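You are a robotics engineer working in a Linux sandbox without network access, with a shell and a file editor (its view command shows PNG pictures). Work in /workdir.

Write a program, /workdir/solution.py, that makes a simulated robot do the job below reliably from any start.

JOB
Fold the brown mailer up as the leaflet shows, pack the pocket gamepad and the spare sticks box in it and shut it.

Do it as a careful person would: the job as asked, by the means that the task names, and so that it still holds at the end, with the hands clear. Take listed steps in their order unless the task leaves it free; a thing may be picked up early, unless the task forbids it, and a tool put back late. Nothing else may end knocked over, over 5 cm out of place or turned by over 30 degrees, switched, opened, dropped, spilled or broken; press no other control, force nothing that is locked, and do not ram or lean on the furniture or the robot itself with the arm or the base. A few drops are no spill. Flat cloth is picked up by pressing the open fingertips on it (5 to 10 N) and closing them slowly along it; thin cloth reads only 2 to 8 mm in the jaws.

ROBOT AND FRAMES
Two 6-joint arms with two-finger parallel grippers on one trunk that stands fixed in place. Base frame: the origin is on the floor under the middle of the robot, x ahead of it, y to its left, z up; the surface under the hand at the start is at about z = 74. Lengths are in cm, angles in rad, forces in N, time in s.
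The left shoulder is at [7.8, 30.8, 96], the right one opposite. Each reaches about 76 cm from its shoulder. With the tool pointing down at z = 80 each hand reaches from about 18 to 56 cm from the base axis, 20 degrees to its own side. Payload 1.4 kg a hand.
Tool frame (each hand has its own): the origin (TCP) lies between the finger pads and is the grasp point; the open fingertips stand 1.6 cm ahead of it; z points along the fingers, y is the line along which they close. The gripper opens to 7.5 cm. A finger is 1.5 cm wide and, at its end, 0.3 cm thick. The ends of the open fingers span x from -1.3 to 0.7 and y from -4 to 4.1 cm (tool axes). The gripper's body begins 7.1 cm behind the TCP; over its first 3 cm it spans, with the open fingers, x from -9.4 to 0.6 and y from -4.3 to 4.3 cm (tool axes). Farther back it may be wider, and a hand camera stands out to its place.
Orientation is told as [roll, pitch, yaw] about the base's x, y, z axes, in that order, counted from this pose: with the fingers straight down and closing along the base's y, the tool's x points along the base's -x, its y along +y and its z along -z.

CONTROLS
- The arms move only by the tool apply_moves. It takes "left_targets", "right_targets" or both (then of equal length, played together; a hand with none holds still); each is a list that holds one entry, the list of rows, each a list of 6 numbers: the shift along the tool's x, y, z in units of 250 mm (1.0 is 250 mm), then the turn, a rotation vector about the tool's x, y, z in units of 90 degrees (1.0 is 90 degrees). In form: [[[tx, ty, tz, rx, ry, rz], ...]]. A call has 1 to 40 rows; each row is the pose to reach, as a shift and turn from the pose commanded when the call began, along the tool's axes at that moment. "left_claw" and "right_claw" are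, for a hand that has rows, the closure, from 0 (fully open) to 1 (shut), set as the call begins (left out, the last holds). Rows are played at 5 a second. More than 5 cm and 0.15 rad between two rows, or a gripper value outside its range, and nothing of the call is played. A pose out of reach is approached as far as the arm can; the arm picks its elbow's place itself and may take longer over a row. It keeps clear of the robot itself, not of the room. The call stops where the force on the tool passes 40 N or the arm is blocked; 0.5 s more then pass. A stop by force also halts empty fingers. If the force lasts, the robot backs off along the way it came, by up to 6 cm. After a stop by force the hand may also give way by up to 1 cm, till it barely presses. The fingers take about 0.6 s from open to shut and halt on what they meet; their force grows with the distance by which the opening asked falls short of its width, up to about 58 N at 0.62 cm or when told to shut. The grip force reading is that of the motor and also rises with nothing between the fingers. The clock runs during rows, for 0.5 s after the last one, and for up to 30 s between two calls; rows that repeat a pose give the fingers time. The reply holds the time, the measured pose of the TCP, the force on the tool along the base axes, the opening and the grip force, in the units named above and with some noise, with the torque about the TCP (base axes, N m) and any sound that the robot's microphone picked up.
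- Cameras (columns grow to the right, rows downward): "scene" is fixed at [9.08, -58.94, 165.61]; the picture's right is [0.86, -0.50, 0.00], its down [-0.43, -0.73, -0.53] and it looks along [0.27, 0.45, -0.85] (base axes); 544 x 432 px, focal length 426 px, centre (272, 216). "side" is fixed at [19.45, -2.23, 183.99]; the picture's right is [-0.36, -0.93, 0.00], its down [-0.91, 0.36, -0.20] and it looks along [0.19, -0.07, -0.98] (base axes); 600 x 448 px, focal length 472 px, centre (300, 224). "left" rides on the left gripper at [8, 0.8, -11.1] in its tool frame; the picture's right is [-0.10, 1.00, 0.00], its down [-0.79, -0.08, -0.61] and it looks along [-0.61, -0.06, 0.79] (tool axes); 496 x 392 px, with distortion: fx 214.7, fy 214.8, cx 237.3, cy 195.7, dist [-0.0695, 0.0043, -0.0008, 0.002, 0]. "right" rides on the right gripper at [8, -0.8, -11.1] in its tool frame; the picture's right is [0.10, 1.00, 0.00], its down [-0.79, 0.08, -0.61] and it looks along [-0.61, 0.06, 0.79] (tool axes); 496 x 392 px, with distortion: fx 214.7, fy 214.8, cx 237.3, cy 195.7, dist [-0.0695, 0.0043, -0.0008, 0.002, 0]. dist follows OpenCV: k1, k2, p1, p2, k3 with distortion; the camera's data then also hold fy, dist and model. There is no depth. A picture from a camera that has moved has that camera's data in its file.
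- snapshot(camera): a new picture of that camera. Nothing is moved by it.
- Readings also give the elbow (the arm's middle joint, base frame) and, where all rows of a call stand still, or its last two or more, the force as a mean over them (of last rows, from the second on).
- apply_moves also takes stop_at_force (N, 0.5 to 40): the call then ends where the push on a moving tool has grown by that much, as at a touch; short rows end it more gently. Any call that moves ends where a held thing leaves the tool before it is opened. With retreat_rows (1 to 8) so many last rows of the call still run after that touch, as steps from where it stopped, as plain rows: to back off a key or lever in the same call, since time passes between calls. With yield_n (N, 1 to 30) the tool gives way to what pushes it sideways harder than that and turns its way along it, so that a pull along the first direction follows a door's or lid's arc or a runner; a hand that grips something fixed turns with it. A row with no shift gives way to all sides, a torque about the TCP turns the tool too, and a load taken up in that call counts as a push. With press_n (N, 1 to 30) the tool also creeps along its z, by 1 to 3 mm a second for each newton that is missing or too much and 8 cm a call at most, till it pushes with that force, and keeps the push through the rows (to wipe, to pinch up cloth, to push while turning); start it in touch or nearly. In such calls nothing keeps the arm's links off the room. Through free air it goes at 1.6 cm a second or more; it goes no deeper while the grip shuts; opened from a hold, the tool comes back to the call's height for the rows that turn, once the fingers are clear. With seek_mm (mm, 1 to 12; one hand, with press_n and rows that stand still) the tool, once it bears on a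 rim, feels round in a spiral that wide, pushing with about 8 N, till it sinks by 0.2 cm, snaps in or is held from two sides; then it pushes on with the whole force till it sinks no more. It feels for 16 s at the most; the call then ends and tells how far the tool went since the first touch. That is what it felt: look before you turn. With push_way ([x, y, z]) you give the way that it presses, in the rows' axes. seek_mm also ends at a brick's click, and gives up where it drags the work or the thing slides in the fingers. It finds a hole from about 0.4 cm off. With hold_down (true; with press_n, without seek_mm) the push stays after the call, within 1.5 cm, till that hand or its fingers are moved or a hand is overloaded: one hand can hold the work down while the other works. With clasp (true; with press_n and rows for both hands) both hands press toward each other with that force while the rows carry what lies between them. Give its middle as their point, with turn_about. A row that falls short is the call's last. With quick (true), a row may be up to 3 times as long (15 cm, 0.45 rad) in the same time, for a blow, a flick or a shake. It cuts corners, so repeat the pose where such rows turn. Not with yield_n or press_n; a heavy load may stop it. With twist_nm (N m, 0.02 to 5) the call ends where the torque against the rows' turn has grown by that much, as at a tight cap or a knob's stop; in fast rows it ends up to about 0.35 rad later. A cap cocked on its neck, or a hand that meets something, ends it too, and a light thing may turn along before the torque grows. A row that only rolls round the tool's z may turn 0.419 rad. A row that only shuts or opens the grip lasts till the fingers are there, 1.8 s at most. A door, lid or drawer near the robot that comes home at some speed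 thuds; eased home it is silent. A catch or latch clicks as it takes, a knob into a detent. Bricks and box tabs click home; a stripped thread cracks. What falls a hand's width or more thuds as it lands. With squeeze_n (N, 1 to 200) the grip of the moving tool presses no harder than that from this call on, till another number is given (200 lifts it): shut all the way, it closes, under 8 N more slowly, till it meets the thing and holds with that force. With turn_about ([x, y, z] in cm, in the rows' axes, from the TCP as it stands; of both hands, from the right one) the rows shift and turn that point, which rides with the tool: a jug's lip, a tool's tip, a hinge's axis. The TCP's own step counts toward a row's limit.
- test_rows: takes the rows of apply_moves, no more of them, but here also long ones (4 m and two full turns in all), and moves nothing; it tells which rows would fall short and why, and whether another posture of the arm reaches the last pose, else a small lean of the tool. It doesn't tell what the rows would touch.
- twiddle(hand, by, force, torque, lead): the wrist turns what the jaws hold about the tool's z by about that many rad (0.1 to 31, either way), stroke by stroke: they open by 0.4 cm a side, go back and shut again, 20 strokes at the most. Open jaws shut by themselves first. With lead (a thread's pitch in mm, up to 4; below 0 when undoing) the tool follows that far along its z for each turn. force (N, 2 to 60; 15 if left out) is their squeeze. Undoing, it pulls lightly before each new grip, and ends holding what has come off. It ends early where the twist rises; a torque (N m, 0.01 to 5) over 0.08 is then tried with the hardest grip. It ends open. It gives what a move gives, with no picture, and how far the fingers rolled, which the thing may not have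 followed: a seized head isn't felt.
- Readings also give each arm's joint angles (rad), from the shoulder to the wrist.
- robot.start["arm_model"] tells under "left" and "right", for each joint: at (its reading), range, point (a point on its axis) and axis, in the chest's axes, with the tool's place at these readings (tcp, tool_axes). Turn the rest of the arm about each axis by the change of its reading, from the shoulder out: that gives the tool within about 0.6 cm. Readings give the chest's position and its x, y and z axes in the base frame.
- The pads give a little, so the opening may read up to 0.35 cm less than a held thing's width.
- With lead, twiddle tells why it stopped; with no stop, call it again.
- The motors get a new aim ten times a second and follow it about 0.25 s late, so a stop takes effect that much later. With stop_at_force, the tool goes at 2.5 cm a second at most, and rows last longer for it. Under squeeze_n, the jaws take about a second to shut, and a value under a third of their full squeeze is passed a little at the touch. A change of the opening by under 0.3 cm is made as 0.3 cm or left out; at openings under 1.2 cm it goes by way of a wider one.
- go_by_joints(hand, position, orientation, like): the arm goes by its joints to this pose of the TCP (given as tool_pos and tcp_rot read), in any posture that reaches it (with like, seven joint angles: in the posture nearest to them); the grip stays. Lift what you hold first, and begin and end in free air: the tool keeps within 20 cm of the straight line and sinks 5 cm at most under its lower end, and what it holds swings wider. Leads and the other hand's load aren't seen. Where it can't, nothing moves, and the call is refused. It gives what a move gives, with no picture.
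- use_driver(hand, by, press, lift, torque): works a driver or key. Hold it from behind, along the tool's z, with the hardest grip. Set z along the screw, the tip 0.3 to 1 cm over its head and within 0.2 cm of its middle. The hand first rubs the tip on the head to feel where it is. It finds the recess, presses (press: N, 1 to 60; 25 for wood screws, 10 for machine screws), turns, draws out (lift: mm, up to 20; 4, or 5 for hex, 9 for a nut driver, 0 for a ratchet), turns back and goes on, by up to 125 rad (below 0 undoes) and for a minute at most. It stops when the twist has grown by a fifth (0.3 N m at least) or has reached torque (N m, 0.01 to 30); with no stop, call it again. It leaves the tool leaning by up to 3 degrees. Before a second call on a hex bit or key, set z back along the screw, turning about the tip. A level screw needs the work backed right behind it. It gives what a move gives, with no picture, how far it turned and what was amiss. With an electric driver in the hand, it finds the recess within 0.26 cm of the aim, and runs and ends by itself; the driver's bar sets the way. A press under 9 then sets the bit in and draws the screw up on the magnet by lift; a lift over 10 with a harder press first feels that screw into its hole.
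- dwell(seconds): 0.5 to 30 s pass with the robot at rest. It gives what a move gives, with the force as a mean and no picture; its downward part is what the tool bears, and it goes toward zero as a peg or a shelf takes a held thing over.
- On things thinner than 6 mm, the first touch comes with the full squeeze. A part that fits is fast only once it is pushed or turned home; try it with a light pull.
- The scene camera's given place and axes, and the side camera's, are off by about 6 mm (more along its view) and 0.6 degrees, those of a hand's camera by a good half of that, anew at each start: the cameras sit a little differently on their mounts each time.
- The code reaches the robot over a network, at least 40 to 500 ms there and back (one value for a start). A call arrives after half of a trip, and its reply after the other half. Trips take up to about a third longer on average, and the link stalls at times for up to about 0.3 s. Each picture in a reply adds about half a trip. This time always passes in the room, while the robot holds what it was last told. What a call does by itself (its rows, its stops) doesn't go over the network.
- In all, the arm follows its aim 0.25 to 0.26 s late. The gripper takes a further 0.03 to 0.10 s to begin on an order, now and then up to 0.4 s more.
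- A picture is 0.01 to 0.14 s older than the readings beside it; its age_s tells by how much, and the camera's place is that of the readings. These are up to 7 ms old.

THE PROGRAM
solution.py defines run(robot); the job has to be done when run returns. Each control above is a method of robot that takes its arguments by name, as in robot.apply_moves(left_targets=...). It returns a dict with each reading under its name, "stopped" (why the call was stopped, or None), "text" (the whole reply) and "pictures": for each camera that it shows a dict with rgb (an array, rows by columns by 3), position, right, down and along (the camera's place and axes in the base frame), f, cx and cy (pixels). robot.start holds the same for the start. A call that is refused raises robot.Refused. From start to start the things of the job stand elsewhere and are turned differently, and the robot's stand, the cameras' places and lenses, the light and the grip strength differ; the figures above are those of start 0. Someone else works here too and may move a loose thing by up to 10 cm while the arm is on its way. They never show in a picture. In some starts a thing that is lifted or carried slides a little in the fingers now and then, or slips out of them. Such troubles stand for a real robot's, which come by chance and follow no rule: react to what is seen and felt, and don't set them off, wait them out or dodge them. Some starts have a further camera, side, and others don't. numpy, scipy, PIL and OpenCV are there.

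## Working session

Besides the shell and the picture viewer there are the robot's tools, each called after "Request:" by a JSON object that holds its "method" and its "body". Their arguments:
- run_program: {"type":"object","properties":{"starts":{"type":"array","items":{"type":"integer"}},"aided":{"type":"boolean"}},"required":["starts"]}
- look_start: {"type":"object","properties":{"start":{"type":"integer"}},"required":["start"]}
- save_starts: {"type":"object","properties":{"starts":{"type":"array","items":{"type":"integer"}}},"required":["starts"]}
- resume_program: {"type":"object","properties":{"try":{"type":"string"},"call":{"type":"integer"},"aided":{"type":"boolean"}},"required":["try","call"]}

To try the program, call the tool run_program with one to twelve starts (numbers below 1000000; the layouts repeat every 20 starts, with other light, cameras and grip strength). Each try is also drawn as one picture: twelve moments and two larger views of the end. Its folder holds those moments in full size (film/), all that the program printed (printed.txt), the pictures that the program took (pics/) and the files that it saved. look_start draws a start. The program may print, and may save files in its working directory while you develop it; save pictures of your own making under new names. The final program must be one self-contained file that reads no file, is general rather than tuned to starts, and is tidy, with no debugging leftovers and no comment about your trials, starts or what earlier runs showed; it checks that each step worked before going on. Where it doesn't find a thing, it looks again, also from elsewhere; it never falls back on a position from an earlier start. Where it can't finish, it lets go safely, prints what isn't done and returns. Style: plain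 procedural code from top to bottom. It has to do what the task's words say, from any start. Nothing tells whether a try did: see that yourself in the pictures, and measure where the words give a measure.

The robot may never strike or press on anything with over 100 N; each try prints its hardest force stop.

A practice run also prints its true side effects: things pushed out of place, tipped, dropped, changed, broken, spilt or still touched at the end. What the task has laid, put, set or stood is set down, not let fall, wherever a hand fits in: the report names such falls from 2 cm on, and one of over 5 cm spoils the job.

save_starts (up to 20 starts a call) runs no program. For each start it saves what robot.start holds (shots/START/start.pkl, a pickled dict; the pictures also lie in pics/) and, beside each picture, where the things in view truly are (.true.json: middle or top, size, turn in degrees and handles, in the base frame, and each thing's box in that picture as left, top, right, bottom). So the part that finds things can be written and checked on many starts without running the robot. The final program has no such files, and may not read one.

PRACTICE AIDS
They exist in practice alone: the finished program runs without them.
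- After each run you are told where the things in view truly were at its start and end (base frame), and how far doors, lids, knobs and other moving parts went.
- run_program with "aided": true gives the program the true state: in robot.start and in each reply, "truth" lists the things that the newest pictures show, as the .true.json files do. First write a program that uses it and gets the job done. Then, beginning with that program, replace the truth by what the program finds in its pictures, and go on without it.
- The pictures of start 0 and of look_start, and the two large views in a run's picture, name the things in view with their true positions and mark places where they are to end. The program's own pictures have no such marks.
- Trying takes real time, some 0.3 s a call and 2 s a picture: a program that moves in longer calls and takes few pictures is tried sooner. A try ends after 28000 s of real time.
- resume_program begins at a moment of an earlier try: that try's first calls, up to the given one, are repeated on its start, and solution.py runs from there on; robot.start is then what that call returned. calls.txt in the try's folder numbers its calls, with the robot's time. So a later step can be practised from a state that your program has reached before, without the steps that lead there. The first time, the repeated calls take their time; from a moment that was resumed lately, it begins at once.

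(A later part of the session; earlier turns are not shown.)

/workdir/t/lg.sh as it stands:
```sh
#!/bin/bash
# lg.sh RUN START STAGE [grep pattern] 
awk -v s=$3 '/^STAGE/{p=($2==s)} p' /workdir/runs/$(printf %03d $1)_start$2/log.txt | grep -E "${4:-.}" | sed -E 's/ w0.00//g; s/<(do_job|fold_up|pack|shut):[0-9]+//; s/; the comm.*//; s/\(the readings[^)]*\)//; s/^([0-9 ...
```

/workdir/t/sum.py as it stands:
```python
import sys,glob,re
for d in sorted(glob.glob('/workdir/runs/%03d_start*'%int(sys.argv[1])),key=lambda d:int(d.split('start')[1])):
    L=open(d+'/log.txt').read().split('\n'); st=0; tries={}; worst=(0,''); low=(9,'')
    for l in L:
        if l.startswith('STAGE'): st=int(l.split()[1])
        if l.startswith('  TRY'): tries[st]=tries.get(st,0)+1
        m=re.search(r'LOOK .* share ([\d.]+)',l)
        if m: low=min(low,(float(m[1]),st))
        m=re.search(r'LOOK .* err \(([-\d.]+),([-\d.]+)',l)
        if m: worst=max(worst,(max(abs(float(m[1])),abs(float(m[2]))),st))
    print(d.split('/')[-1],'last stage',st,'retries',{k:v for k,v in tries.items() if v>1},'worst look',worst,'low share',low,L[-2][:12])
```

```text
truly, parts that move: brown mailer right front ear turns from 90 (shut) to 0 (open) degrees: -0 at the start, -27.9 to 148.3 on the way, 89.5 at the end; brown mailer right outer wall turns from 90 (shut) to 0 (open) degrees: -0 at the start, -0 to 90.4 on the way, 89.6 at the end; brown mailer right wall top turns from 90 (shut) to 0 (open) degrees: 0 at the start, 0 to 98.5 on the way, 80.9 at the end; brown mailer front wall turns from 90 (shut) to 0 (open) degrees: 0 at the start, 0 to 147.2 on the way, 89.3 at the end; brown mailer right inner wall turns from 90 (shut) to 0 (open) degrees: 0 at the start, 0 to 110.1 on the way, 98.3 at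 the end; brown mailer right back ear turns from 90 (shut) to 0 (open) degrees: 0 at the start, -5.9 to 149.3 on the way, 89.5 at the end; brown mailer back wall turns from 90 (shut) to 0 (open) degrees: -0 at the start, -0 to 92.5 on the way, 91.1 at the end; brown mailer left front ear turns from 90 (shut) to 0 (open) degrees: -0 at the start, -27.9 to 149.5 on the way, 89.5 at the end
stage 3 bring the mailer within reach took 3
stage 6 bring the mailer within reach took 2
stage 7 lift the front wall took 2
The mailer is folded, packed and shut.

start 770: the program ran to its end; ended at 743 s after 439 calls; force stops 0; side effects: none; picture: runs/085_start770/film.png
truly, at the start (base frame, cm): brown mailer middle [34.0, 16.7, 74.1], turned -83.0 degrees; pocket gamepad middle [45.3, 39.8, 74.8], turned -54.0 degrees; brown mailer inside top [34.4, 16.8, 74.3], turned -83.0 degrees; spare sticks box middle [47.5, -12.3, 75.0], turned -97.0 degrees; brown mailer right front ear middle [26.8, 3.8, 74.1], turned to -0.0 degrees (shut 90.0, open 0.0); brown mailer right wall top middle [36.0, 0.4, 74.1], turned to 0.0 degrees (shut 90.0, open 0.0); brown mailer right outer wall middle [35.5, 3.8, 74.1], turned to -0.0 degrees (shut 90.0, open 0.0); brown mailer right inner wall middle [36.4, -3.0, 74.1], turned to 0.0 degrees (shut 90.0, open 0.0); brown mailer front wall middle [25.3, 15.7, 74.1], turned to 0.0 degrees (shut 90.0, open 0.0); brown mailer left outer wall middle [32.5, 29.6, 74.1], turned to -0.0 degrees (shut 90.0, open 0.0); brown mailer left front ear middle [24.0, 27.6, 74.1], turned to -0.0 degrees (shut 90.0, open 0.0); brown mailer left wall top middle [32.1, 33.1, 74.1], turned to 0.0 degrees (shut 90.0, open 0.0); brown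 mailer right back ear middle [44.0, 5.8, 74.1], turned to 0.0 degrees (shut 90.0, open 0.0); brown mailer left inner wall middle [31.7, 36.5, 74.1], turned to 0.0 degrees (shut 90.0, open 0.0); brown mailer left back ear middle [41.2, 29.7, 74.1], turned to 0.0 degrees (shut 90.0, open 0.0); brown mailer back wall middle [42.8, 17.8, 74.1], turned to -0.0 degrees (shut 90.0, open 0.0)
truly, at the end (base frame, cm): brown mailer middle [39.2, 5.7, 74.1], turned -90.0 degrees; pocket gamepad middle [40.2, 6.0, 75.1], turned -90.0 degrees; spare sticks box middle [40.3, 4.7, 77.0], turned 89.0 degrees; brown mailer right wall top middle [39.2, -3.9, 80.5], turned to 82.8 degrees (shut 90.0, open 0.0); brown mailer left wall top middle [39.1, 15.2, 80.5], turned to 81.4 degrees (shut 90.0, open 0.0); brown mailer right outer wall middle [39.2, -4.2, 77.3], turned to 89.6 degrees (shut 90.0, open 0.0); brown mailer right front ear middle [36.0, -3.9, 77.2], turned to 89.5 degrees (shut 90.0, open 0.0); brown mailer right inner wall middle [39.2, -3.5, 77.4], turned to 96.5 degrees (shut 90.0, open 0.0); brown mailer right lid wing middle [39.3, -3.0, 77.9], turned to 90.8 degrees (shut 90.0, open 0.0); brown mailer left outer wall middle [39.1, 15.5, 77.3], turned to 89.6 degrees (shut 90.0, open 0.0); brown mailer left front ear middle [35.9, 15.2, 77.2], turned to 89.5 degrees (shut 90.0, open 0.0); brown mailer left inner wall middle [39.1, 14.8, 77.5], turned to 97.9 degrees (shut 90.0, open 0.0); brown mailer left lid wing middle [39.2, 14.3, 77.9], turned to 90.4 degrees (shut 90.0, open 0.0); brown mailer right back ear middle [42.3, -3.8, 77.1], turned to 89.5 degrees (shut 90.0, open 0.0); brown mailer left back ear middle [42.2, 15.2, 77.1], turned to 89.5 degrees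 (shut 90.0, open 0.0); brown mailer lid middle [39.2, 5.7, 80.2], turned to 91.4 degrees (shut 90.0, open 0.0)
truly, parts that move: brown mailer right front ear turns from 90 (shut) to 0 (open) degrees: -0 at the start, -28.8 to 150.5 on the way, 89.5 at the end; brown mailer right wall top turns from 90 (shut) to 0 (open) degrees: 0 at the start, -0.9 to 100 on the way, 82.8 at the end; brown mailer right outer wall turns from 90 (shut) to 0 (open) degrees: -0 at the start, -0.1 to 90.5 on the way, 89.6 at the end; brown mailer right inner wall turns from 90 (shut) to 0 (open) degrees: 0 at the start, -0.1 to 108.7 on the way, 96.5 at the end; brown mailer front wall turns from 90 (shut) to 0 (open) degrees: 0 at the start, 0 to 147.4 on the way, 89.3 at the end; brown mailer left outer wall turns from 90 (shut) to 0 (open) degrees: -0 at the start, -0 to 90.4 on the way, 89.6 at the end; brown mailer left front ear turns from 90 (shut) to 0 (open) degrees: -0 at the start, -28.8 to 148.5 on the way, 89.5 at the end; brown mailer left wall top turns from 90 (shut) to 0 (open) degrees: 0 at the start, 0 to 97.6 on the way, 81.4 at the end
stage 3 bring the mailer within reach took 2
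stage 7 lift the front wall took 2
The mailer is folded, packed and shut.

start 791: the program ran to its end; ended at 822 s after 445 calls; force stops 0; side effects: none; picture: runs/085_start791/film.png
truly, at the start (base frame, cm): brown mailer middle [29.2, -4.8, 74.1], turned -117.0 degrees; pocket gamepad middle [46.8, 22.1, 74.8], turned 4.0 degrees; brown mailer inside top [29.5, -5.0, 74.3], turned -117.0 degrees; spare sticks box middle [45.8, -38.5, 75.0], turned -86.0 degrees; brown mailer right back ear middle [31.5, -19.5, 74.1], turned to 0.0 degrees (shut 90.0, open 0.0); brown mailer right lid wing middle [39.8, -22.6, 74.1], turned to 0.0 degrees (shut 90.0, open 0.0); brown mailer right wall top middle [21.7, -19.5, 74.1], turned to 0.0 degrees (shut 90.0, open 0.0); brown mailer right inner wall middle [20.1, -22.6, 74.1], turned to 0.0 degrees (shut 90.0, open 0.0); brown mailer right outer wall middle [23.3, -16.4, 74.1], turned to -0.0 degrees (shut 90.0, open 0.0); brown mailer lid middle [44.7, -12.8, 74.1], turned to -0.0 degrees (shut 90.0, open 0.0); brown mailer back wall middle [37.0, -8.9, 74.1], turned to -0.0 degrees (shut 90.0, open 0.0); brown mailer tuck flap middle [52.1, -16.5, 74.1], turned to -0.0 degrees (shut 90.0, open 0.0); brown mailer right front ear middle [16.0, -11.6, 74.1], turned to -0.0 degrees (shut 90.0, open 0.0); brown mailer front wall middle [21.4, -0.9, 74.1], turned to 0.0 degrees (shut 90.0, open 0.0); brown mailer left lid wing middle [49.8, -3.0, 74.1], turned to 0.0 degrees (shut 90.0, open 0.0); brown mailer left back ear middle [42.4, 1.9, 74.1], turned to 0.0 degrees (shut 90.0, open 0.0)
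truly, at the end (base frame, cm): brown mailer middle [39.4, -5.7, 74.1], turned -89.0 degrees; pocket gamepad middle [40.5, -5.2, 75.1], turned -88.0 degrees; brown mailer inside top [39.8, -5.7, 74.3], turned -89.0 degrees; spare sticks box middle [40.5, -6.6, 77.0], turned -88.0 degrees; brown mailer left wall top middle [39.2, 3.8, 80.5], turned to 81.4 degrees (shut 90.0, open 0.0); brown mailer right wall top middle [39.6, -15.2, 80.5], turned to 82.1 degrees (shut 90.0, open 0.0); brown mailer left outer wall middle [39.2, 4.2, 77.3], turned to 89.6 degrees (shut 90.0, open 0.0); brown mailer left front ear middle [36.0, 3.7, 77.2], turned to 89.5 degrees (shut 90.0, open 0.0); brown mailer left inner wall middle [39.2, 3.4, 77.5], turned to 97.9 degrees (shut 90.0, open 0.0); brown mailer left lid wing middle [39.3, 2.9, 77.9], turned to 91.3 degrees (shut 90.0, open 0.0); brown mailer right outer wall middle [39.6, -15.5, 77.3], turned to 89.6 degrees (shut 90.0, open 0.0); brown mailer right inner wall middle [39.6, -14.8, 77.4], turned to 97.2 degrees (shut 90.0, open 0.0); brown mailer left back ear middle [42.3, 3.9, 77.1], turned to 89.5 degrees (shut 90.0, open 0.0); brown mailer right lid wing middle [39.7, -14.3, 77.9], turned to 91.9 degrees (shut 90.0, open 0.0); brown mailer right back ear middle [42.7, -15.1, 77.1], turned to 89.5 degrees (shut 90.0, open 0.0); brown mailer lid middle [39.4, -5.7, 80.2], turned to 91.3 degrees (shut 90.0, open 0.0)
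truly, parts that move: brown mailer right back ear turns from 90 (shut) to 0 (open) degrees: 0 at the start, -2 to 151.6 on the way, 89.5 at the end; brown mailer right lid wing turns from 90 (shut) to 0 (open) degrees: 0 at the start, -1.5 to 166.7 on the way, 91.9 at the end; brown mailer right wall top turns from 90 (shut) to 0 (open) degrees: 0 at the start, 0 to 100 on the way, 82.1 at the end; brown mailer right inner wall turns from 90 (shut) to 0 (open) degrees: 0 at the start, 0 to 106.4 on the way, 97.2 at the end; brown mailer right outer wall turns from 90 (shut) to 0 (open) degrees: -0 at the start, -0 to 90.4 on the way, 89.6 at the end; brown mailer lid turns from 90 (shut) to 0 (open) degrees: -0 at the start, -34.5 to 91.3 on the way, 91.3 at the end; brown mailer back wall turns from 90 (shut) to 0 (open) degrees: -0 at the start, -0 to 94.9 on the way, 91.1 at the end; brown mailer tuck flap turns from 90 (shut) to 0 (open) degrees: -0 at the start, -0 to 116.1 on the way, 88.3 at the end
stage 3 bring the mailer within reach took 2
stage 7 lift the front wall took 2
The mailer is folded, packed and shut.

start 812: the program ran to its end; ended at 824 s after 475 calls; force stops 0; side effects: none; picture: runs/085_start812/film.png
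truly, at the start (base frame, cm): brown mailer middle [32.8, -0.5, 74.1], turned -87.0 degrees; pocket gamepad middle [43.8, 21.8, 74.8], turned -158.0 degrees; brown mailer inside top [33.2, -0.5, 74.3], turned -87.0 degrees; spare sticks box middle [45.4, -32.0, 75.0], turned -119.0 degrees; battery cell middle [46.3, -49.4, 74.9], turned -90.0 degrees; battery cell middle [50.3, -49.4, 74.9], turned -90.0 degrees; lower shell middle [48.0, -67.0, 75.8], turned -90.0 degrees; inner parts tray middle [51.5, -49.4, 74.4], turned -90.0 degrees; speaker middle [53.7, -49.4, 74.9], turned -90.0 degrees; rumble motor middle [57.1, -52.0, 75.4], turned -90.0 degrees; brown mailer left inner wall middle [31.9, 19.4, 74.1], turned to 0.0 degrees (shut 90.0, open 0.0); rumble motor middle [57.1, -46.8, 75.4], turned -90.0 degrees; brown mailer left wall top middle [32.0, 15.9, 74.1], turned to 0.0 degrees (shut 90.0, open 0.0); direction pad middle [46.7, -81.9, 75.4], turned -90.0 degrees; brown mailer left outer wall middle [32.2, 12.5, 74.1], turned to -0.0 degrees (shut 90.0, open 0.0); brown mailer left front ear middle [23.6, 11.1, 74.1], turned to -0.0 degrees (shut 90.0, open 0.0)
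truly, at the end (base frame, cm): brown mailer middle [39.5, -3.1, 74.1], turned -90.0 degrees; pocket gamepad middle [40.7, -2.9, 75.1], turned 90.0 degrees; brown mailer inside top [39.9, -3.1, 74.3], turned -90.0 degrees; spare sticks box middle [40.6, -4.2, 76.9], turned -90.0 degrees; brown mailer left wall top middle [39.5, 6.4, 80.5], turned to 81.2 degrees (shut 90.0, open 0.0); brown mailer right wall top middle [39.5, -12.6, 80.5], turned to 81.0 degrees (shut 90.0, open 0.0); brown mailer left outer wall middle [39.5, 6.8, 77.3], turned to 89.6 degrees (shut 90.0, open 0.0); brown mailer left front ear middle [36.3, 6.4, 77.2], turned to 89.5 degrees (shut 90.0, open 0.0); brown mailer left inner wall middle [39.5, 6.0, 77.5], turned to 98.1 degrees (shut 90.0, open 0.0); brown mailer left lid wing middle [39.6, 5.5, 77.9], turned to 91.7 degrees (shut 90.0, open 0.0); brown mailer right outer wall middle [39.5, -12.9, 77.3], turned to 89.6 degrees (shut 90.0, open 0.0); brown mailer left back ear middle [42.5, 6.4, 77.1], turned to 89.5 degrees (shut 90.0, open 0.0); brown mailer right front ear middle [36.3, -12.6, 77.2], turned to 89.5 degrees (shut 90.0, open 0.0); brown mailer right inner wall middle [39.5, -12.2, 77.5], turned to 98.3 degrees (shut 90.0, open 0.0); brown mailer right lid wing middle [39.6, -11.7, 77.9], turned to 92.4 degrees (shut 90.0, open 0.0); brown mailer right back ear middle [42.6, -12.6, 77.1], turned to 89.5 degrees (shut 90.0, open 0.0)
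truly, parts that move: brown mailer left inner wall turns from 90 (shut) to 0 (open) degrees: 0 at the start, 0 to 112.5 on the way, 98.1 at the end; brown mailer left wall top turns from 90 (shut) to 0 (open) degrees: 0 at the start, -0.8 to 97.8 on the way, 81.2 at the end; brown mailer left outer wall turns from 90 (shut) to 0 (open) degrees: -0 at the start, -0 to 90.5 on the way, 89.6 at the end; brown mailer left front ear turns from 90 (shut) to 0 (open) degrees: -0 at the start, -28.2 to 151.6 on the way, 89.5 at the end; brown mailer left back ear turns from 90 (shut) to 0 (open) degrees: 0 at the start, -6 to 155 on the way, 89.5 at the end; brown mailer front wall turns from 90 (shut) to 0 (open) degrees: 0 at the start, 0 to 147.3 on the way, 89.2 at the end; brown mailer left lid wing turns from 90 (shut) to 0 (open) degrees: 0 at the start, -0.6 to 167.6 on the way, 91.7 at the end; brown mailer back wall turns from 90 (shut) to 0 (open) degrees: -0 at the start, -0 to 93.9 on the way, 91.1 at the end
stage 6 bring the mailer within reach took 2
stage 7 lift the front wall took 2
stage 11 fold the left ears in took 2
stage 12 latch the left side wall took 2
The mailer is folded, packed and shut.

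start 833: the program ran to its end; ended at 891 s after 452 calls; force stops 0; side effects: none; picture: runs/085_start833/film.png
truly, at the start (base frame, cm): brown mailer middle [40.9, 4.9, 74.1], turned -94.0 degrees; pocket gamepad middle [54.0, 25.6, 74.8], turned 118.0 degrees; brown mailer inside top [41.3, 4.9, 74.3], turned -94.0 degrees; spare sticks box middle [54.8, -21.9, 75.0], turned -82.0 degrees; battery cell middle [56.3, -44.4, 74.9], turned -90.0 degrees; brown mailer left inner wall middle [42.4, 24.7, 74.1], turned to 0.0 degrees (shut 90.0, open 0.0); battery cell middle [60.3, -44.4, 74.9], turned -90.0 degrees; brown mailer right inner wall middle [39.4, -15.0, 74.1], turned to 0.0 degrees (shut 90.0, open 0.0); inner parts tray middle [61.5, -44.4, 74.4], turned -90.0 degrees; brown mailer left wall top middle [42.2, 21.3, 74.1], turned to 0.0 degrees (shut 90.0, open 0.0); lower shell middle [58.0, -62.0, 75.8], turned -90.0 degrees; brown mailer right wall top middle [39.6, -11.6, 74.1], turned to 0.0 degrees (shut 90.0, open 0.0); speaker middle [63.7, -44.4, 74.9], turned -90.0 degrees; brown mailer left front ear middle [33.2, 17.5, 74.1], turned to -0.0 degrees (shut 90.0, open 0.0); brown mailer left outer wall middle [41.9, 17.8, 74.1], turned to -0.0 degrees (shut 90.0, open 0.0); brown mailer right front ear middle [31.3, -6.4, 74.1], turned to -0.0 degrees (shut 90.0, open 0.0)
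truly, at the end (base frame, cm): brown mailer middle [39.0, -1.3, 74.1], turned -90.0 degrees; pocket gamepad middle [39.8, -1.0, 75.1], turned 90.0 degrees; brown mailer inside top [39.4, -1.3, 74.3], turned -90.0 degrees; spare sticks box middle [40.2, -2.1, 76.9], turned -90.0 degrees; brown mailer left wall top middle [38.9, 8.2, 80.5], turned to 81.5 degrees (shut 90.0, open 0.0); brown mailer right wall top middle [39.0, -10.8, 80.5], turned to 80.8 degrees (shut 90.0, open 0.0); brown mailer left outer wall middle [38.9, 8.5, 77.3], turned to 89.6 degrees (shut 90.0, open 0.0); brown mailer right outer wall middle [39.0, -11.2, 77.3], turned to 89.6 degrees (shut 90.0, open 0.0); brown mailer left front ear middle [35.8, 8.2, 77.2], turned to 89.5 degrees (shut 90.0, open 0.0); brown mailer left inner wall middle [38.9, 7.8, 77.5], turned to 97.8 degrees (shut 90.0, open 0.0); brown mailer left lid wing middle [39.0, 7.3, 77.9], turned to 91.8 degrees (shut 90.0, open 0.0); brown mailer right inner wall middle [39.0, -10.5, 77.5], turned to 98.5 degrees (shut 90.0, open 0.0); brown mailer right front ear middle [35.8, -10.8, 77.2], turned to 89.5 degrees (shut 90.0, open 0.0); brown mailer right lid wing middle [39.1, -10.0, 77.9], turned to 91.3 degrees (shut 90.0, open 0.0); brown mailer left back ear middle [42.0, 8.2, 77.1], turned to 89.5 degrees (shut 90.0, open 0.0); brown mailer right back ear middle [42.1, -10.8, 77.1], turned to 89.5 degrees (shut 90.0, open 0.0)
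truly, parts that move: brown mailer left inner wall turns from 90 (shut) to 0 (open) degrees: 0 at the start, 0 to 110.5 on the way, 97.8 at the end; brown mailer right inner wall turns from 90 (shut) to 0 (open) degrees: 0 at the start, -0.1 to 111.5 on the way, 98.5 at the end; brown mailer left wall top turns from 90 (shut) to 0 (open) degrees: 0 at the start, -0.9 to 96.1 on the way, 81.5 at the end; brown mailer right wall top turns from 90 (shut) to 0 (open) degrees: 0 at the start, 0 to 99.3 on the way, 80.8 at the end; brown mailer left front ear turns from 90 (shut) to 0 (open) degrees: -0 at the start, -32.4 to 146.6 on the way, 89.5 at the end; brown mailer left outer wall turns from 90 (shut) to 0 (open) degrees: -0 at the start, -0.1 to 92 on the way, 89.6 at the end; brown mailer right front ear turns from 90 (shut) to 0 (open) degrees: -0 at the start, -32.4 to 147.4 on the way, 89.5 at the end; brown mailer right outer wall turns from 90 (shut) to 0 (open) degrees: -0 at the start, -0 to 90.4 on the way, 89.6 at the end
stage 3 bring the mailer within reach took 2
stage 7 lift the front wall took 2
stage 13 latch the right side wall took 2
The mailer is folded, packed and shut.
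```

```bash
cd /workdir; python3 t/sum.py 085; for r in 084 085; do for d in runs/${r}_*; do echo -n "$(basename $d) clicks: "; awk '/^STAGE/{s=$2} /click/{c[s]++} END{for(k in c) printf "%s:%d ", k, c[k]}' $d/log.txt; grep "LOOK" $d/log.txt | tail -1 | cut -c1-140; done; done
```

```text
085_start602 last stage 20 retries {6: 2, 7: 3, 18: 2} worst look (0.49, 18) low share (0.91, 20) END 831.1
085_start623 last stage 20 retries {3: 2, 6: 2, 7: 2} worst look (0.38, 18) low share (0.92, 17) END 795.3
085_start644 last stage 20 retries {3: 2, 6: 2, 7: 3, 12: 2} worst look (0.49, 18) low share (0.91, 20) END 984.0
085_start665 last stage 20 retries {3: 2, 7: 2} worst look (0.35, 17) low share (0.92, 20) END 823.9
085_start686 last stage 20 retries {3: 2, 6: 2, 7: 2, 11: 2} worst look (0.55, 17) low share (0.91, 20) END 907.4
085_start707 last stage 20 retries {6: 2, 7: 2} worst look (0.43, 18) low share (0.93, 20) END 909.0
085_start728 last stage 20 retries {3: 2, 6: 2, 7: 3} worst look (0.43, 18) low share (0.93, 20) END 902.6
085_start749 last stage 20 retries {3: 3, 6: 2, 7: 2} worst look (0.33, 17) low share (0.91, 17) END 826.9
085_start770 last stage 20 retries {3: 2, 7: 2} worst look (0.41, 11) low share (0.92, 20) END 742.5
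085_start791 last stage 20 retries {3: 2, 7: 2} worst look (0.47, 12) low share (0.9, 20) END 821.4
085_start812 last stage 20 retries {6: 2, 7: 2, 11: 2, 12: 2} worst look (0.51, 17) low share (0.91, 20) END 823.6
085_start833 last stage 20 retries {3: 2, 7: 2, 13: 2} worst look (0.43, 17) low share (0.92, 20) END 889.6
084_start330 clicks: 12:1 13:1   LOOK [70, 71] share 0.92 box (40.5,5.9,1.7) err (0.10,0.24,-0.32) lid=91/91 tuck=90/88
084_start351 clicks: 12:1 13:1   LOOK [74, 75] share 0.93 box (38.1,-4.1,3.0) err (0.18,-0.14,0.00) lid=91/91 tuck=90/88
084_start372 clicks: 12:1 13:1   LOOK [66, 67] share 0.91 box (40.0,-3.6,-1.4) err (0.10,-0.12,-0.39) lid=91/91 tuck=90/88
084_start393 clicks: 12:1 13:1   LOOK [74, 75] share 0.92 box (38.9,-0.6,1.7) err (0.17,-0.06,0.65) lid=91/91 tuck=90/88
084_start414 clicks: 12:1 13:1   LOOK [71, 72] share 0.91 box (40.8,-2.4,-1.0) err (0.15,-0.07,0.00) lid=91/91 tuck=90/88
084_start435 clicks: 12:1 13:1   LOOK [72, 73] share 0.92 box (40.3,-3.7,0.2) err (0.20,-0.02,0.23) lid=91/91 tuck=90/88
084_start456 clicks: 12:1 13:1   LOOK [70, 71] share 0.90 box (39.8,3.4,0.0) err (0.19,0.12,0.01) lid=91/91 tuck=90/88
084_start477 clicks: 12:1 13:1   LOOK [76, 77] share 0.92 box (39.9,5.6,2.1) err (0.21,0.07,0.07) lid=91/91 tuck=90/88
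084_start498 clicks: 12:1 13:1   LOOK [69, 70] share 0.91 box (40.3,-0.1,-0.3) err (0.18,-0.09,-0.30) lid=91/91 tuck=90/88
084_start519 clicks: 12:1 13:1   LOOK [74, 75] share 0.91 box (39.8,2.7,-2.9) err (0.12,-0.28,0.15) lid=91/91 tuck=90/88
084_start540 clicks: 12:1 13:1   LOOK [74, 75] share 0.93 box (38.5,-5.8,-0.3) err (0.13,-0.23,-0.30) lid=91/91 tuck=90/88
084_start561 clicks: 12:1 13:1   LOOK [78, 79] share 0.88 box (39.2,-4.3,-3.1) err (0.21,-0.06,-1.06) lid=91/91 tuck=90/88
085_start602 clicks: 12:1 13:1   LOOK [78, 79] share 0.91 box (40.3,1.6,3.3) err (0.14,-0.01,0.27) lid=91/91 tuck=90/88
085_start623 clicks: 12:1 13:1   LOOK [67, 68] share 0.94 box (39.8,-2.7,2.8) err (0.27,0.02,-0.21) lid=91/91 tuck=90/89
085_start644 clicks: 12:1 13:1   LOOK [76, 77] share 0.91 box (39.9,3.0,3.3) err (0.26,0.08,0.30) lid=91/91 tuck=90/88
085_start665 clicks: 12:1 13:1   LOOK [67, 68] share 0.92 box (38.6,-2.3,2.8) err (0.13,-0.04,0.79) lid=91/91 tuck=90/88
085_start686 clicks: 12:1 13:1   LOOK [70, 71] share 0.91 box (39.0,-3.5,1.4) err (0.13,-0.05,0.44) lid=92/91 tuck=90/88
085_start707 clicks: 12:1 13:1   LOOK [70, 71] share 0.93 box (37.8,-0.6,0.4) err (0.04,0.04,-0.59) lid=91/91 tuck=90/88
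085_start728 clicks: 12:1 13:1   LOOK [73, 74] share 0.93 box (39.5,-7.8,2.3) err (0.10,0.01,0.32) lid=91/91 tuck=90/88
085_start749 clicks: 12:1 13:1   LOOK [71, 72] share 0.91 box (38.3,-4.0,1.9) err (0.05,-0.07,-0.11) lid=91/91 tuck=90/88
085_start770 clicks: 12:1 13:1   LOOK [70, 71] share 0.92 box (39.3,5.8,0.4) err (0.08,0.09,0.36) lid=91/91 tuck=90/88
085_start791 clicks: 12:1 13:1   LOOK [70, 71] share 0.90 box (39.7,-5.8,1.1) err (0.25,-0.08,0.11) lid=91/91 tuck=90/88
085_start812 clicks: 12:1 13:1   LOOK [72, 73] share 0.91 box (39.6,-3.4,-0.2) err (0.13,-0.28,-0.24) lid=91/91 tuck=90/88
085_start833 clicks: 12:1 13:1   LOOK [67, 68] share 0.92 box (39.2,-1.4,0.5) err (0.20,-0.10,0.55) lid=91/91 tuck=90/88
```

```bash
cd /workdir; for a in "644 12" "812 12" "833 13" "602 12"; do set -- $a; echo "== $1"; W=175 t/lg.sh 85 $1 $2 | grep -v "travel\|let_go\|take_hold" | cut -c1-175 | head -48; done
```

```text
== 644
STAGE 12 latch the left side wall call 254
 TRY 1
256 right_front:1251<fold_side:1322 front=92 | l(-6.8,8.1,4.6) off(-.2,.1,.1) F(-5,2,4) 
257 right_front:1252<fold_side:1322 front=84 | l(-1.5,22.2,14.8) off(-.1,.1,-.2) F(-5,-1,-2) 
259 raise_side:1272<fold_side:1323 BOX(37.9,2.7,.0,6.0) err(.0,.2,1.4) back=84 outerR=2 | l(-3.4,25.1,1.9) off(-.1,.1,-.1) F(0,0,2) r(5.5,-9.0,12.6) off(0,-.2,-.4) F(4,0,-1) w
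260 raise_side:1274<fold_side:1323 BOX(38.4,1.9,.0,6.0) err(-.5,1.0,1.4) innerL=3 outerL=5 topL=3 | l(-3.2,20.9,2.6) off(.1,.3,.0) F(2,3,-1) 
261 raise_side:1275<fold_side:1323 BOX(38.4,2.2,1.0,.0) err(-.5,.7,.4) back=90 innerL=10 outerL=17 outerR=1 topL=11 | r(5.8,-8.4,11.2) off(.3,-.6,-.3) F(1,-3,15) w0.23 l(-3.3,
262 raise_side:1279<fold_side:1323 innerL=6 outerL=61 topL=7 | l(-3.2,14.3,8.9) off(.1,-.1,.1) F(5,2,-1) 
263 raise_side:1280<fold_side:1323 outerL=65 | l(-3.3,13.9,9.0) off(.0,.0,.1) F(-1,1,2) w1.60 
264 raise_side:1281<fold_side:1323 frontL=87 outerL=78 topL=5 | l(-3.3,11.8,9.6) off(.0,0,.1) F(1,1,0) w3.19 
265 latch_side:1292<fold_side:1324 backL=90 frontL=90 innerL=9 outerL=90 topL=52 | l(-3.2,9.9,5.0) off(.1,-.1,.0) F(1,4,4) w3.19 
266 latch_side:1293<fold_side:1324 topL=78 | l(-3.3,10.0,4.1) off(.0,.0,-.2) F(-2,0,6) w3.27 
267 latch_side:1295<fold_side:1324 innerL=33 topL=93 | l(-3.7,9.8,3.2) off(-.4,-.2,-.1) F(3,0,21) w3.34 
268 latch_side:1297<fold_side:1324 innerL=42 topL=98 | l(-3.4,10.0,2.7) off(-.2,.0,-.6) F(3,-1,5) w3.31 
269 latch_side:1298<fold_side:1324 front=86 innerL=52 | l(-3.7,10.0,2.6) off(-.4,.0,-.2) F(-2,4,2) w3.12 
270 latch_side:1299<fold_side:1324 innerL=74 topL=89 | l(-3.7,10.0,2.7) off(-.4,.0,-.1) F(2,-2,0) w2.09 
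271 latch_side:1300<fold_side:1324 innerL=111 topL=69 | l(-3.7,10.1,2.8) off(-.4,.1,.0) F(2,-2,0) w0.87 
272 latch_side:1302<fold_side:1324 | l(-3.7,10.1,2.8) off(-.4,.1,.0) F(2,-3,-1) w0.87 
273 latch_side:1305<fold_side:1324 innerL=106 | l(-3.7,10.1,2.8) off(-.4,.1,.0) F(2,0,-0) w1.44 
274 latch_side:1302<fold_side:1324 | l(-3.7,10.0,2.8) off(-.4,0,.0) F(0,-1,0) w1.18 
275 latch_side:1308<fold_side:1324 | l(-3.7,9.9,2.8) off(-.4,0,.0) F(-1,0,8) w1.14 
276 latch_side:1308<fold_side:1324 | l(-3.6,9.8,2.7) off(-.3,-.2,-.1) F(0,-1,10) w1.18 
277 latch_side:1308<fold_side:1324 front=83 innerL=104 topL=77 | l(-3.9,10.0,1.9) off(-.6,.0,-.9) F(0,-0,9) w0.87 
278 latch_side:1308<fold_side:1324 | l(-3.9,10.0,1.9) off(-.6,0,-.9) F(0,-1,14) w0.87 
 LOOK [51] share 0.99 box (38.5,2.1,.9) err (.25,-.33,-.13) front=93/83 innerL=90/103 lid=0/1 outerL=90/90 topL=90/76
 TRY 2
286 fold_side:1319 | l(-3.4,13.1,4.5) off(-.1,.0,-.1) F(2,1,0) w3.27 
287 latch_side:1292<fold_side:1324 wingL=-13 | l(-1.8,10.8,5.4) off(1.4,.8,.4) F(1,10,5) w3.27 
288 latch_side:1293<fold_side:1324 innerL=100 topL=79 wingL=-4 | l(-3.1,10.5,3.4) off(.2,.6,-.9) F(-2,0,4) w3.27 
289 latch_side:1295<fold_side:1324 innerL=90 topL=90 wingL=-2 | l(-3.6,10.1,3.1) off(-.3,.2,-.2) F(2,2,25) w3.34 heard: click, click 
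290 latch_side:1297<fold_side:1324 front=88 innerL=86 topL=93 | l(-4.0,10.4,2.0) off(-.7,.4,-1.3) F(2,-2,8) w3.27 
291 latch_side:1298<fold_side:1324 BOX(38.5,2.8,1.0,1.0) err(0,-.7,-.1) | l(-4.2,9.4,2.7) off(.0,.0,.0) F(0,0,0) w3.23 stopped in row 3 (left hand): the held thing left the to
292 latch_side:1298<fold_side:1324 BOX(38.3,2.5,1.0,.0) err(.2,-.4,-.1) | l(-4.0,10.5,2.4) off(-.7,.5,-.4) F(-4,5,2) w3.23 r(5.3,-7.3,11.2) off(.2,-.4,-.3) F(2,-1,13) w0.23 
293 latch_side:1299<fold_side:1324 | l(-3.9,10.6,2.6) off(-.6,.7,-.2) F(2,-2,-1) w2.01 
294 latch_side:1300<fold_side:1324 innerL=88 | l(-3.8,10.4,2.7) off(-.5,.5,-.1) F(1,-2,1) w0.87 
295 latch_side:1302<fold_side:1324 | l(-3.8,10.4,2.7) off(-.5,.5,-.1) F(1,0,-0) w0.95 
 LOOK [52] share 0.99 box (38.7,2.3,.5) err (.40,-.25,-.52) front=89/88 innerL=90/88 lid=1/1 outerL=90/90 topL=94/91
== 812
STAGE 12 latch the left side wall call 238
 TRY 1
240 right_front:1251<fold_side:1322 front=92 | l(-6.9,8.3,4.5) off(-.3,.2,.0) F(-4,3,2) 
241 right_front:1252<fold_side:1322 front=84 | l(-1.9,22.3,14.8) off(-.3,.3,-.2) F(-3,0,-2) 
243 raise_side:1272<fold_side:1323 BOX(37.0,-4.7,.0,6.0) err(.4,.3,.9) back=83 outerR=2 | l(-3.9,25.1,1.8) off(-.6,.1,-.2) F(-2,-2,2) r(5.3,-9.0,12.4) off(-.2,-.2,-.6) F(-1,1,
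244 raise_side:1274<fold_side:1323 BOX(37.3,-5.6,.0,5.0) err(.1,1.2,.9) innerL=4 outerL=6 topL=4 | l(-3.0,20.7,2.9) off(.3,.1,.3) F(2,3,-3) 
245 raise_side:1275<fold_side:1323 BOX(37.2,-5.2,1.0,.0) err(.2,.8,-.1) back=88 innerL=11 outerL=16 outerR=1 topL=12 | r(5.5,-8.4,11.3) off(.0,-.6,-.2) F(4,-4,14) w0.21 l(-2.9
246 raise_side:1279<fold_side:1323 innerL=6 outerL=60 topL=7 | l(-2.6,14.2,9.1) off(.7,-.1,.3) F(3,2,-3) 
247 raise_side:1280<fold_side:1323 outerL=66 | l(-2.9,13.5,9.4) off(.4,-.3,.4) F(0,0,2) w1.61 
248 raise_side:1281<fold_side:1323 outerL=78 | l(-2.8,11.6,9.6) off(.5,-.2,.2) F(0,1,4) w3.18 
249 latch_side:1292<fold_side:1324 backL=93 frontL=91 innerL=9 outerL=90 topL=53 | l(-3.2,10.0,5.0) off(.1,.0,.0) F(-3,5,2) w3.18 
250 latch_side:1293<fold_side:1324 backL=89 frontL=89 outerL=89 topL=75 | l(-3.2,9.9,4.4) off(.1,0,.1) F(2,0,6) w3.22 
251 latch_side:1295<fold_side:1324 innerL=35 topL=93 | l(-3.4,9.7,3.2) off(-.1,-.3,-.1) F(3,0,21) w3.36 
252 latch_side:1297<fold_side:1324 front=85 innerL=45 topL=96 | l(-3.3,9.9,2.8) off(0,-.1,-.5) F(1,1,7) w3.11 
253 latch_side:1298<fold_side:1324 innerL=54 | l(-3.6,10.0,2.7) off(-.3,.1,-.1) F(-2,2,2) w3.08 
254 latch_side:1299<fold_side:1324 innerL=81 outerL=90 topL=84 | l(-3.5,8.9,2.8) off(.0,.0,.0) F(0,1,1) w1.93 stopped in row 1 (left hand): the held thing left the tool
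255 latch_side:1299<fold_side:1324 innerL=82 | l(-3.6,9.9,2.8) off(-.3,0,-.0) F(0,-2,1) w1.89 r(5.4,-7.8,11.3) off(-.1,-.6,-.2) F(-1,-5,12) w0.21 
256 latch_side:1300<fold_side:1324 back=86 innerL=112 lid=5 topL=68 | l(-3.7,10.0,2.9) off(-.4,0,.1) F(2,-4,1) w0.84 
257 latch_side:1302<fold_side:1324 | l(-3.7,10.0,2.9) off(-.4,0,.1) F(2,-2,1) w0.84 
258 latch_side:1305<fold_side:1324 innerL=104 topL=71 | l(-3.6,9.9,2.8) off(-.3,-.1,0) F(2,-3,0) w1.44 
259 latch_side:1302<fold_side:1324 | l(-3.6,9.8,2.8) off(-.3,-.1,0) F(-1,0,0) w1.26 
260 latch_side:1308<fold_side:1324 | l(-3.6,9.7,2.9) off(-.3,-.3,.1) F(0,-1,8) w1.23 
261 latch_side:1308<fold_side:1324 | l(-3.5,9.7,2.8) off(-.2,-.3,.0) F(0,-1,10) w1.23 
262 latch_side:1308<fold_side:1324 | l(-3.6,9.6,2.5) off(-.3,-.4,-.3) F(0,-2,11) w1.26 
263 latch_side:1308<fold_side:1324 | l(-3.7,9.6,2.2) off(-.4,-.4,-.6) F(2,-2,13) w1.29 
 LOOK [48] share 0.98 box (37.3,-5.1,-.2) err (.10,-.11,-.23) front=90/84 innerL=90/105 lid=2/5 outerL=90/90 topL=90/70
 TRY 2
270 hold:1212<fold_side:1316 BOX(37.4,-5.4,.0,3.0) err(-.1,.3,-.2) lid=2 | r(5.7,-8.5,11.9) off(.2,-.2,-.3) F(4,0,-2) w0.21 
271 hold:1214<fold_side:1316 BOX(37.3,-3.6,.0,.0) err(.9,.2,.0) | r(5.1,-8.1,11.3) off(-.4,-.3,-.2) F(2,-3,12) w0.21 
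 LOOK [49] share 0.99 box (37.6,-4.1,-1.1) err (.27,-.49,-.11) lid=-1/4
276 fold_side:1319 | l(-3.6,13.0,4.6) off(-.3,.0,0) F(3,2,-3) w3.29 
277 latch_side:1292<fold_side:1324 innerL=62 topL=56 | l(-3.5,10.3,4.3) off(-.2,.3,-.7) F(1,3,1) w3.29 
278 latch_side:1293<fold_side:1324 outerL=86 topL=71 | l(-3.5,10.6,3.3) off(-.2,.7,-1.0) F(-1,2,10) w3.08 
279 latch_side:1295<fold_side:1324 | l(-4.0,10.4,2.9) off(-.6,.5,-.4) F(-1,3,30) w3.08 
280 latch_side:1297<fold_side:1324 innerL=70 lid=4 outerL=88 topL=78 | l(-3.8,10.5,2.5) off(-.5,.5,-.8) F(0,-1,6) w3.25 
281 latch_side:1298<fold_side:1324 innerL=80 outerL=90 topL=74 | l(-3.9,10.4,2.3) off(-.6,.5,-.5) F(-2,4,2) w3.22 
282 latch_side:1299<fold_side:1324 innerL=95 topL=76 | l(-3.8,10.7,2.4) off(-.5,.7,-.4) F(3,-4,-2) w1.78 
283 latch_side:1300<fold_side:1324 innerL=112 topL=68 | l(-3.8,10.5,2.4) off(-.5,.5,-.4) F(2,-2,0) w0.84 
284 latch_side:1302<fold_side:1324 front=84 | l(-3.8,10.4,2.4) off(-.4,.5,-.4) F(0,-2,0) w0.91 
285 latch_side:1308<fold_side:1324 | l(-3.8,10.3,2.4) off(-.4,.4,-.4) F(0,-2,6) w0.91 
286 latch_side:1308<fold_side:1324 innerL=106 topL=74 | l(-3.6,10.3,2.4) off(-.3,.4,-.4) F(0,-2,8) w0.91 
287 latch_side:1308<fold_side:1324 front=87 innerL=100 topL=80 | l(-3.7,10.3,2.1) off(-.4,.3,-.7) F(1,-2,11) w0.94 heard: click, click 
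 LOOK [50] share 0.99 box (37.9,-3.6,-.7) err (.48,-.15,.25) front=90/88 innerL=90/98 lid=0/3 outerL=90/90 topL=90/81
== 833
STAGE 13 latch the right side wall call 245
 TRY 1
 LOOK [43, 44] share 0.99 box (38.3,-1.7,-1.3) err (.12,.02,.66) lid=0/2
 LOOK [45] share 0.99 box (38.2,-1.6,-1.0) err (.20,.15,.02) lid=1/2
263 raise_side:1272<fold_side:1323 BOX(37.8,-1.1,-1.0,4.0) err(.4,-.5,.0) | r(-3.3,-25.0,1.9) off(0,.0,-.1) F(0,0,1) l(5.3,9.3,12.7) off(-.2,.5,-.3) F(4,-1,-1) w0.22 
264 raise_side:1274<fold_side:1323 BOX(38.0,-.7,-1.0,4.0) err(.2,-.9,.0) innerR=2 outerR=4 topR=2 | r(-3.4,-20.8,2.9) off(-.1,-.1,.3) F(2,-3,-2) 
265 raise_side:1275<fold_side:1323 BOX(38.0,-1.2,-1.0,1.0) err(.2,-.4,.0) innerR=9 outerR=18 topR=10 | l(5.6,8.2,11.4) off(.1,.4,-.1) F(1,1,14) w0.22 r(-3.3,-19.8,4.3) off(0,-
266 raise_side:1279<fold_side:1323 frontR=86 innerR=6 outerR=58 | r(-3.5,-14.5,8.8) off(-.2,-.2,.1) F(2,-2,-2) 
267 raise_side:1280<fold_side:1323 outerR=63 topR=8 | r(-3.3,-14.0,9.2) off(-.1,-.1,.2) F(1,0,2) w1.60 
268 raise_side:1281<fold_side:1323 backR=88 frontR=88 outerR=76 | r(-3.2,-11.9,9.7) off(.1,-.1,.2) F(4,-3,-2) w3.19 
269 latch_side:1292<fold_side:1324 backR=90 frontR=90 innerR=9 outerR=90 topR=48 wingL=2 wingR=-3 | r(-3.5,-10.2,5.0) off(-.2,-.2,0) F(1,-6,4) w3.19 
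270 latch_side:1293<fold_side:1324 topR=66 | r(-3.4,-10.0,4.4) off(-.1,0,.1) F(1,-3,8) w3.22 
271 latch_side:1295<fold_side:1324 innerR=26 topR=99 | r(-3.6,-9.6,3.3) off(-.3,.3,.0) F(1,0,23) w3.39 
272 latch_side:1297<fold_side:1324 innerR=48 | r(-3.4,-9.8,2.9) off(-.1,.1,-.4) F(0,-4,13) w2.83 
273 latch_side:1298<fold_side:1324 innerR=53 outerR=89 | r(-3.8,-9.8,2.6) off(-.5,.1,-.2) F(-4,-4,2) w3.24 
274 latch_side:1299<fold_side:1324 innerR=83 topR=83 | r(-3.6,-9.0,2.8) off(.0,.0,.0) F(0,-1,-1) w2.02 stopped in row 1 (right hand): the held thing left the tool
275 latch_side:1299<fold_side:1324 topR=84 | l(5.5,7.8,11.4) off(.1,.4,-.1) F(1,4,17) w0.22 r(-3.5,-10.2,2.6) off(-.2,-.3,-.2) F(-4,-2,0) w2.00 
276 latch_side:1300<fold_side:1324 innerR=112 topR=68 | r(-3.5,-10.1,2.6) off(-.2,-.1,-.2) F(2,2,0) w0.87 
277 latch_side:1302<fold_side:1324 | r(-3.5,-10.1,2.6) off(-.2,-.1,-.2) F(2,2,0) w0.87 
278 latch_side:1305<fold_side:1324 innerR=106 topR=70 | r(-3.5,-10.0,2.6) off(-.2,0,-.2) F(1,1,-1) w1.47 
279 latch_side:1302<fold_side:1324 | r(-3.4,-9.9,2.7) off(-.1,.1,-.1) F(2,1,-1) w1.17 
280 latch_side:1308<fold_side:1324 | r(-3.4,-10.0,2.7) off(-.1,.0,-.1) F(-2,-1,7) w1.17 
281 latch_side:1308<fold_side:1324 | r(-3.4,-9.9,2.6) off(-.1,.1,-.2) F(0,1,10) w1.17 
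282 latch_side:1308<fold_side:1324 | r(-3.4,-9.9,2.3) off(-.1,.1,-.5) F(0,2,11) w1.20 
283 latch_side:1308<fold_side:1324 | r(-3.4,-9.9,1.9) off(-.1,.0,-.9) F(2,1,13) w1.21 
 LOOK [46] share 0.99 box (38.3,-1.2,-.4) err (.27,.09,.59) front=89/87 innerR=90/107 lid=-0/2 outerR=90/90 topR=90/70
 TRY 2
291 fold_side:1319 | r(-3.4,-13.1,4.7) off(-.1,-.1,.1) F(3,-1,-2) w3.30 
292 latch_side:1292<fold_side:1324 | r(-3.9,-10.1,4.3) off(-.6,-.1,-.7) F(1,-2,2) w3.30 
293 latch_side:1293<fold_side:1324 | r(-3.8,-10.4,3.5) off(-.5,-.4,-.8) F(0,0,5) w3.31 
294 latch_side:1295<fold_side:1324 | r(-3.9,-9.9,3.5) off(-.6,.1,.2) F(0,-2,28) w3.37 
295 latch_side:1297<fold_side:1324 innerR=74 topR=90 | r(-3.8,-10.1,2.6) off(-.5,-.1,-.7) F(1,-1,7) w3.17 
296 latch_side:1298<fold_side:1324 innerR=81 topR=75 | r(-4.2,-10.3,2.2) off(-.9,-.3,-.6) F(-4,-4,3) w3.09 
297 latch_side:1299<fold_side:1324 innerR=91 topR=78 | r(-3.9,-10.3,2.4) off(-.6,-.3,-.4) F(3,3,-2) w1.85 
298 latch_side:1300<fold_side:1324 innerR=109 topR=71 | r(-3.9,-10.2,2.4) off(-.6,-.2,-.4) F(2,3,0) w0.85 
299 latch_side:1302<fold_side:1324 | r(-3.9,-10.2,2.4) off(-.6,-.2,-.4) F(2,3,0) w0.92 
300 latch_side:1308<fold_side:1324 innerR=108 topR=73 | r(-3.9,-10.2,2.3) off(-.7,-.2,-.5) F(-2,1,7) w0.92 
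301 latch_side:1308<fold_side:1324 front=89 innerR=100 topR=80 | r(-3.9,-10.1,2.3) off(-.6,-.1,-.5) F(1,0,11) w0.94 heard: click, click 
 LOOK [47] share 0.99 box (38.3,-1.2,-.2) err (.27,.19,.77) front=90/89 innerR=90/99 lid=0/2 outerR=90/90 topR=90/80
== 602
STAGE 12 latch the left side wall call 280
 TRY 1
282 right_front:1251<fold_side:1322 front=92 | l(-6.7,8.1,4.8) off(-.1,.0,.3) F(-6,3,3) 
283 right_front:1252<fold_side:1322 | l(-1.4,22.3,14.9) off(-.3,.3,-.1) F(-5,-1,0) 
285 raise_side:1272<fold_side:1323 BOX(37.8,3.2,2.0,7.0) err(-.3,0,.3) back=83 outerR=2 | l(-3.4,25.1,1.8) off(-.1,.1,-.2) F(0,-1,2) r(5.8,-8.8,12.9) off(.3,0,-.1) F(3,0,-1) w
286 raise_side:1274<fold_side:1323 BOX(38.2,2.6,1.0,7.0) err(-.7,.6,1.3) innerL=3 outerL=6 topL=4 | l(-3.4,20.9,2.8) off(-.1,.3,.2) F(1,2,-3) 
287 raise_side:1275<fold_side:1323 BOX(37.9,2.8,1.0,1.0) err(-.4,.4,1.3) back=90 innerL=10 outerL=19 outerR=1 topL=10 | r(5.8,-8.2,11.5) off(.3,-.4,.0) F(0,-4,13) w0.23 l(-3.4
288 raise_side:1279<fold_side:1323 innerL=6 outerL=60 topL=7 | l(-3.3,14.5,8.7) off(0,.1,-.1) F(3,3,-1) 
289 raise_side:1280<fold_side:1323 frontL=84 outerL=65 | l(-3.3,13.8,8.9) off(.0,0,-.1) F(0,1,2) w1.60 
290 raise_side:1281<fold_side:1323 backL=88 frontL=87 outerL=78 topL=6 | l(-3.2,11.7,9.6) off(.1,0,.1) F(3,3,-1) w3.20 
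291 latch_side:1292<fold_side:1324 backL=91 front=81 frontL=91 innerL=10 outerL=90 topL=52 | l(-3.5,10.0,5.0) off(-.2,.0,0) F(0,5,4) w3.20 
292 latch_side:1293<fold_side:1324 innerL=13 topL=61 | l(-3.6,9.9,4.5) off(-.3,-.1,.2) F(-1,1,8) w3.28 
293 latch_side:1295<fold_side:1324 backL=90 front=83 innerL=44 topL=85 | l(-4.1,9.8,3.1) off(-.8,-.2,-.2) F(4,1,22) w3.39 
294 latch_side:1297<fold_side:1324 innerL=51 topL=89 | l(-3.9,10.0,2.8) off(-.6,0,-.5) F(2,0,6) w3.28 
295 latch_side:1298<fold_side:1324 innerL=59 topL=91 | l(-3.9,10.0,2.7) off(-.6,.0,-.1) F(-3,4,2) w3.24 
296 latch_side:1299<fold_side:1324 back=88 innerL=78 topL=87 | l(-3.9,9.1,2.8) off(.0,.0,.0) F(-1,0,0) w1.99 stopped in row 1 (left hand): the held thing left the tool
297 latch_side:1299<fold_side:1324 | l(-3.8,10.2,2.8) off(-.5,.2,0) F(-4,3,2) w1.99 r(5.7,-7.8,11.6) off(.4,-.3,.1) F(3,-2,17) w0.23 
298 latch_side:1300<fold_side:1324 innerL=110 topL=70 | l(-3.8,10.1,2.8) off(-.5,.1,0) F(2,-3,0) w0.86 
299 latch_side:1302<fold_side:1324 | l(-3.9,10.2,2.7) off(-.6,.2,-.1) F(2,-2,1) w0.94 
300 latch_side:1308<fold_side:1324 | l(-4.0,10.1,2.7) off(-.7,.1,-.1) F(0,-0,7) w0.94 
301 latch_side:1308<fold_side:1324 innerL=104 topL=76 | l(-3.9,10.0,2.7) off(-.6,0,-.1) F(1,-1,10) w0.94 
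302 latch_side:1308<fold_side:1324 front=85 innerL=100 topL=80 | l(-4.1,9.9,2.3) off(-.8,-.1,-.5) F(1,-1,10) w0.94 heard: click, click 
 LOOK [56] share 0.99 box (37.9,2.6,1.2) err (.12,-.25,-.77) front=93/88 innerL=90/100 lid=0/3 outerL=90/90 topL=90/80
```

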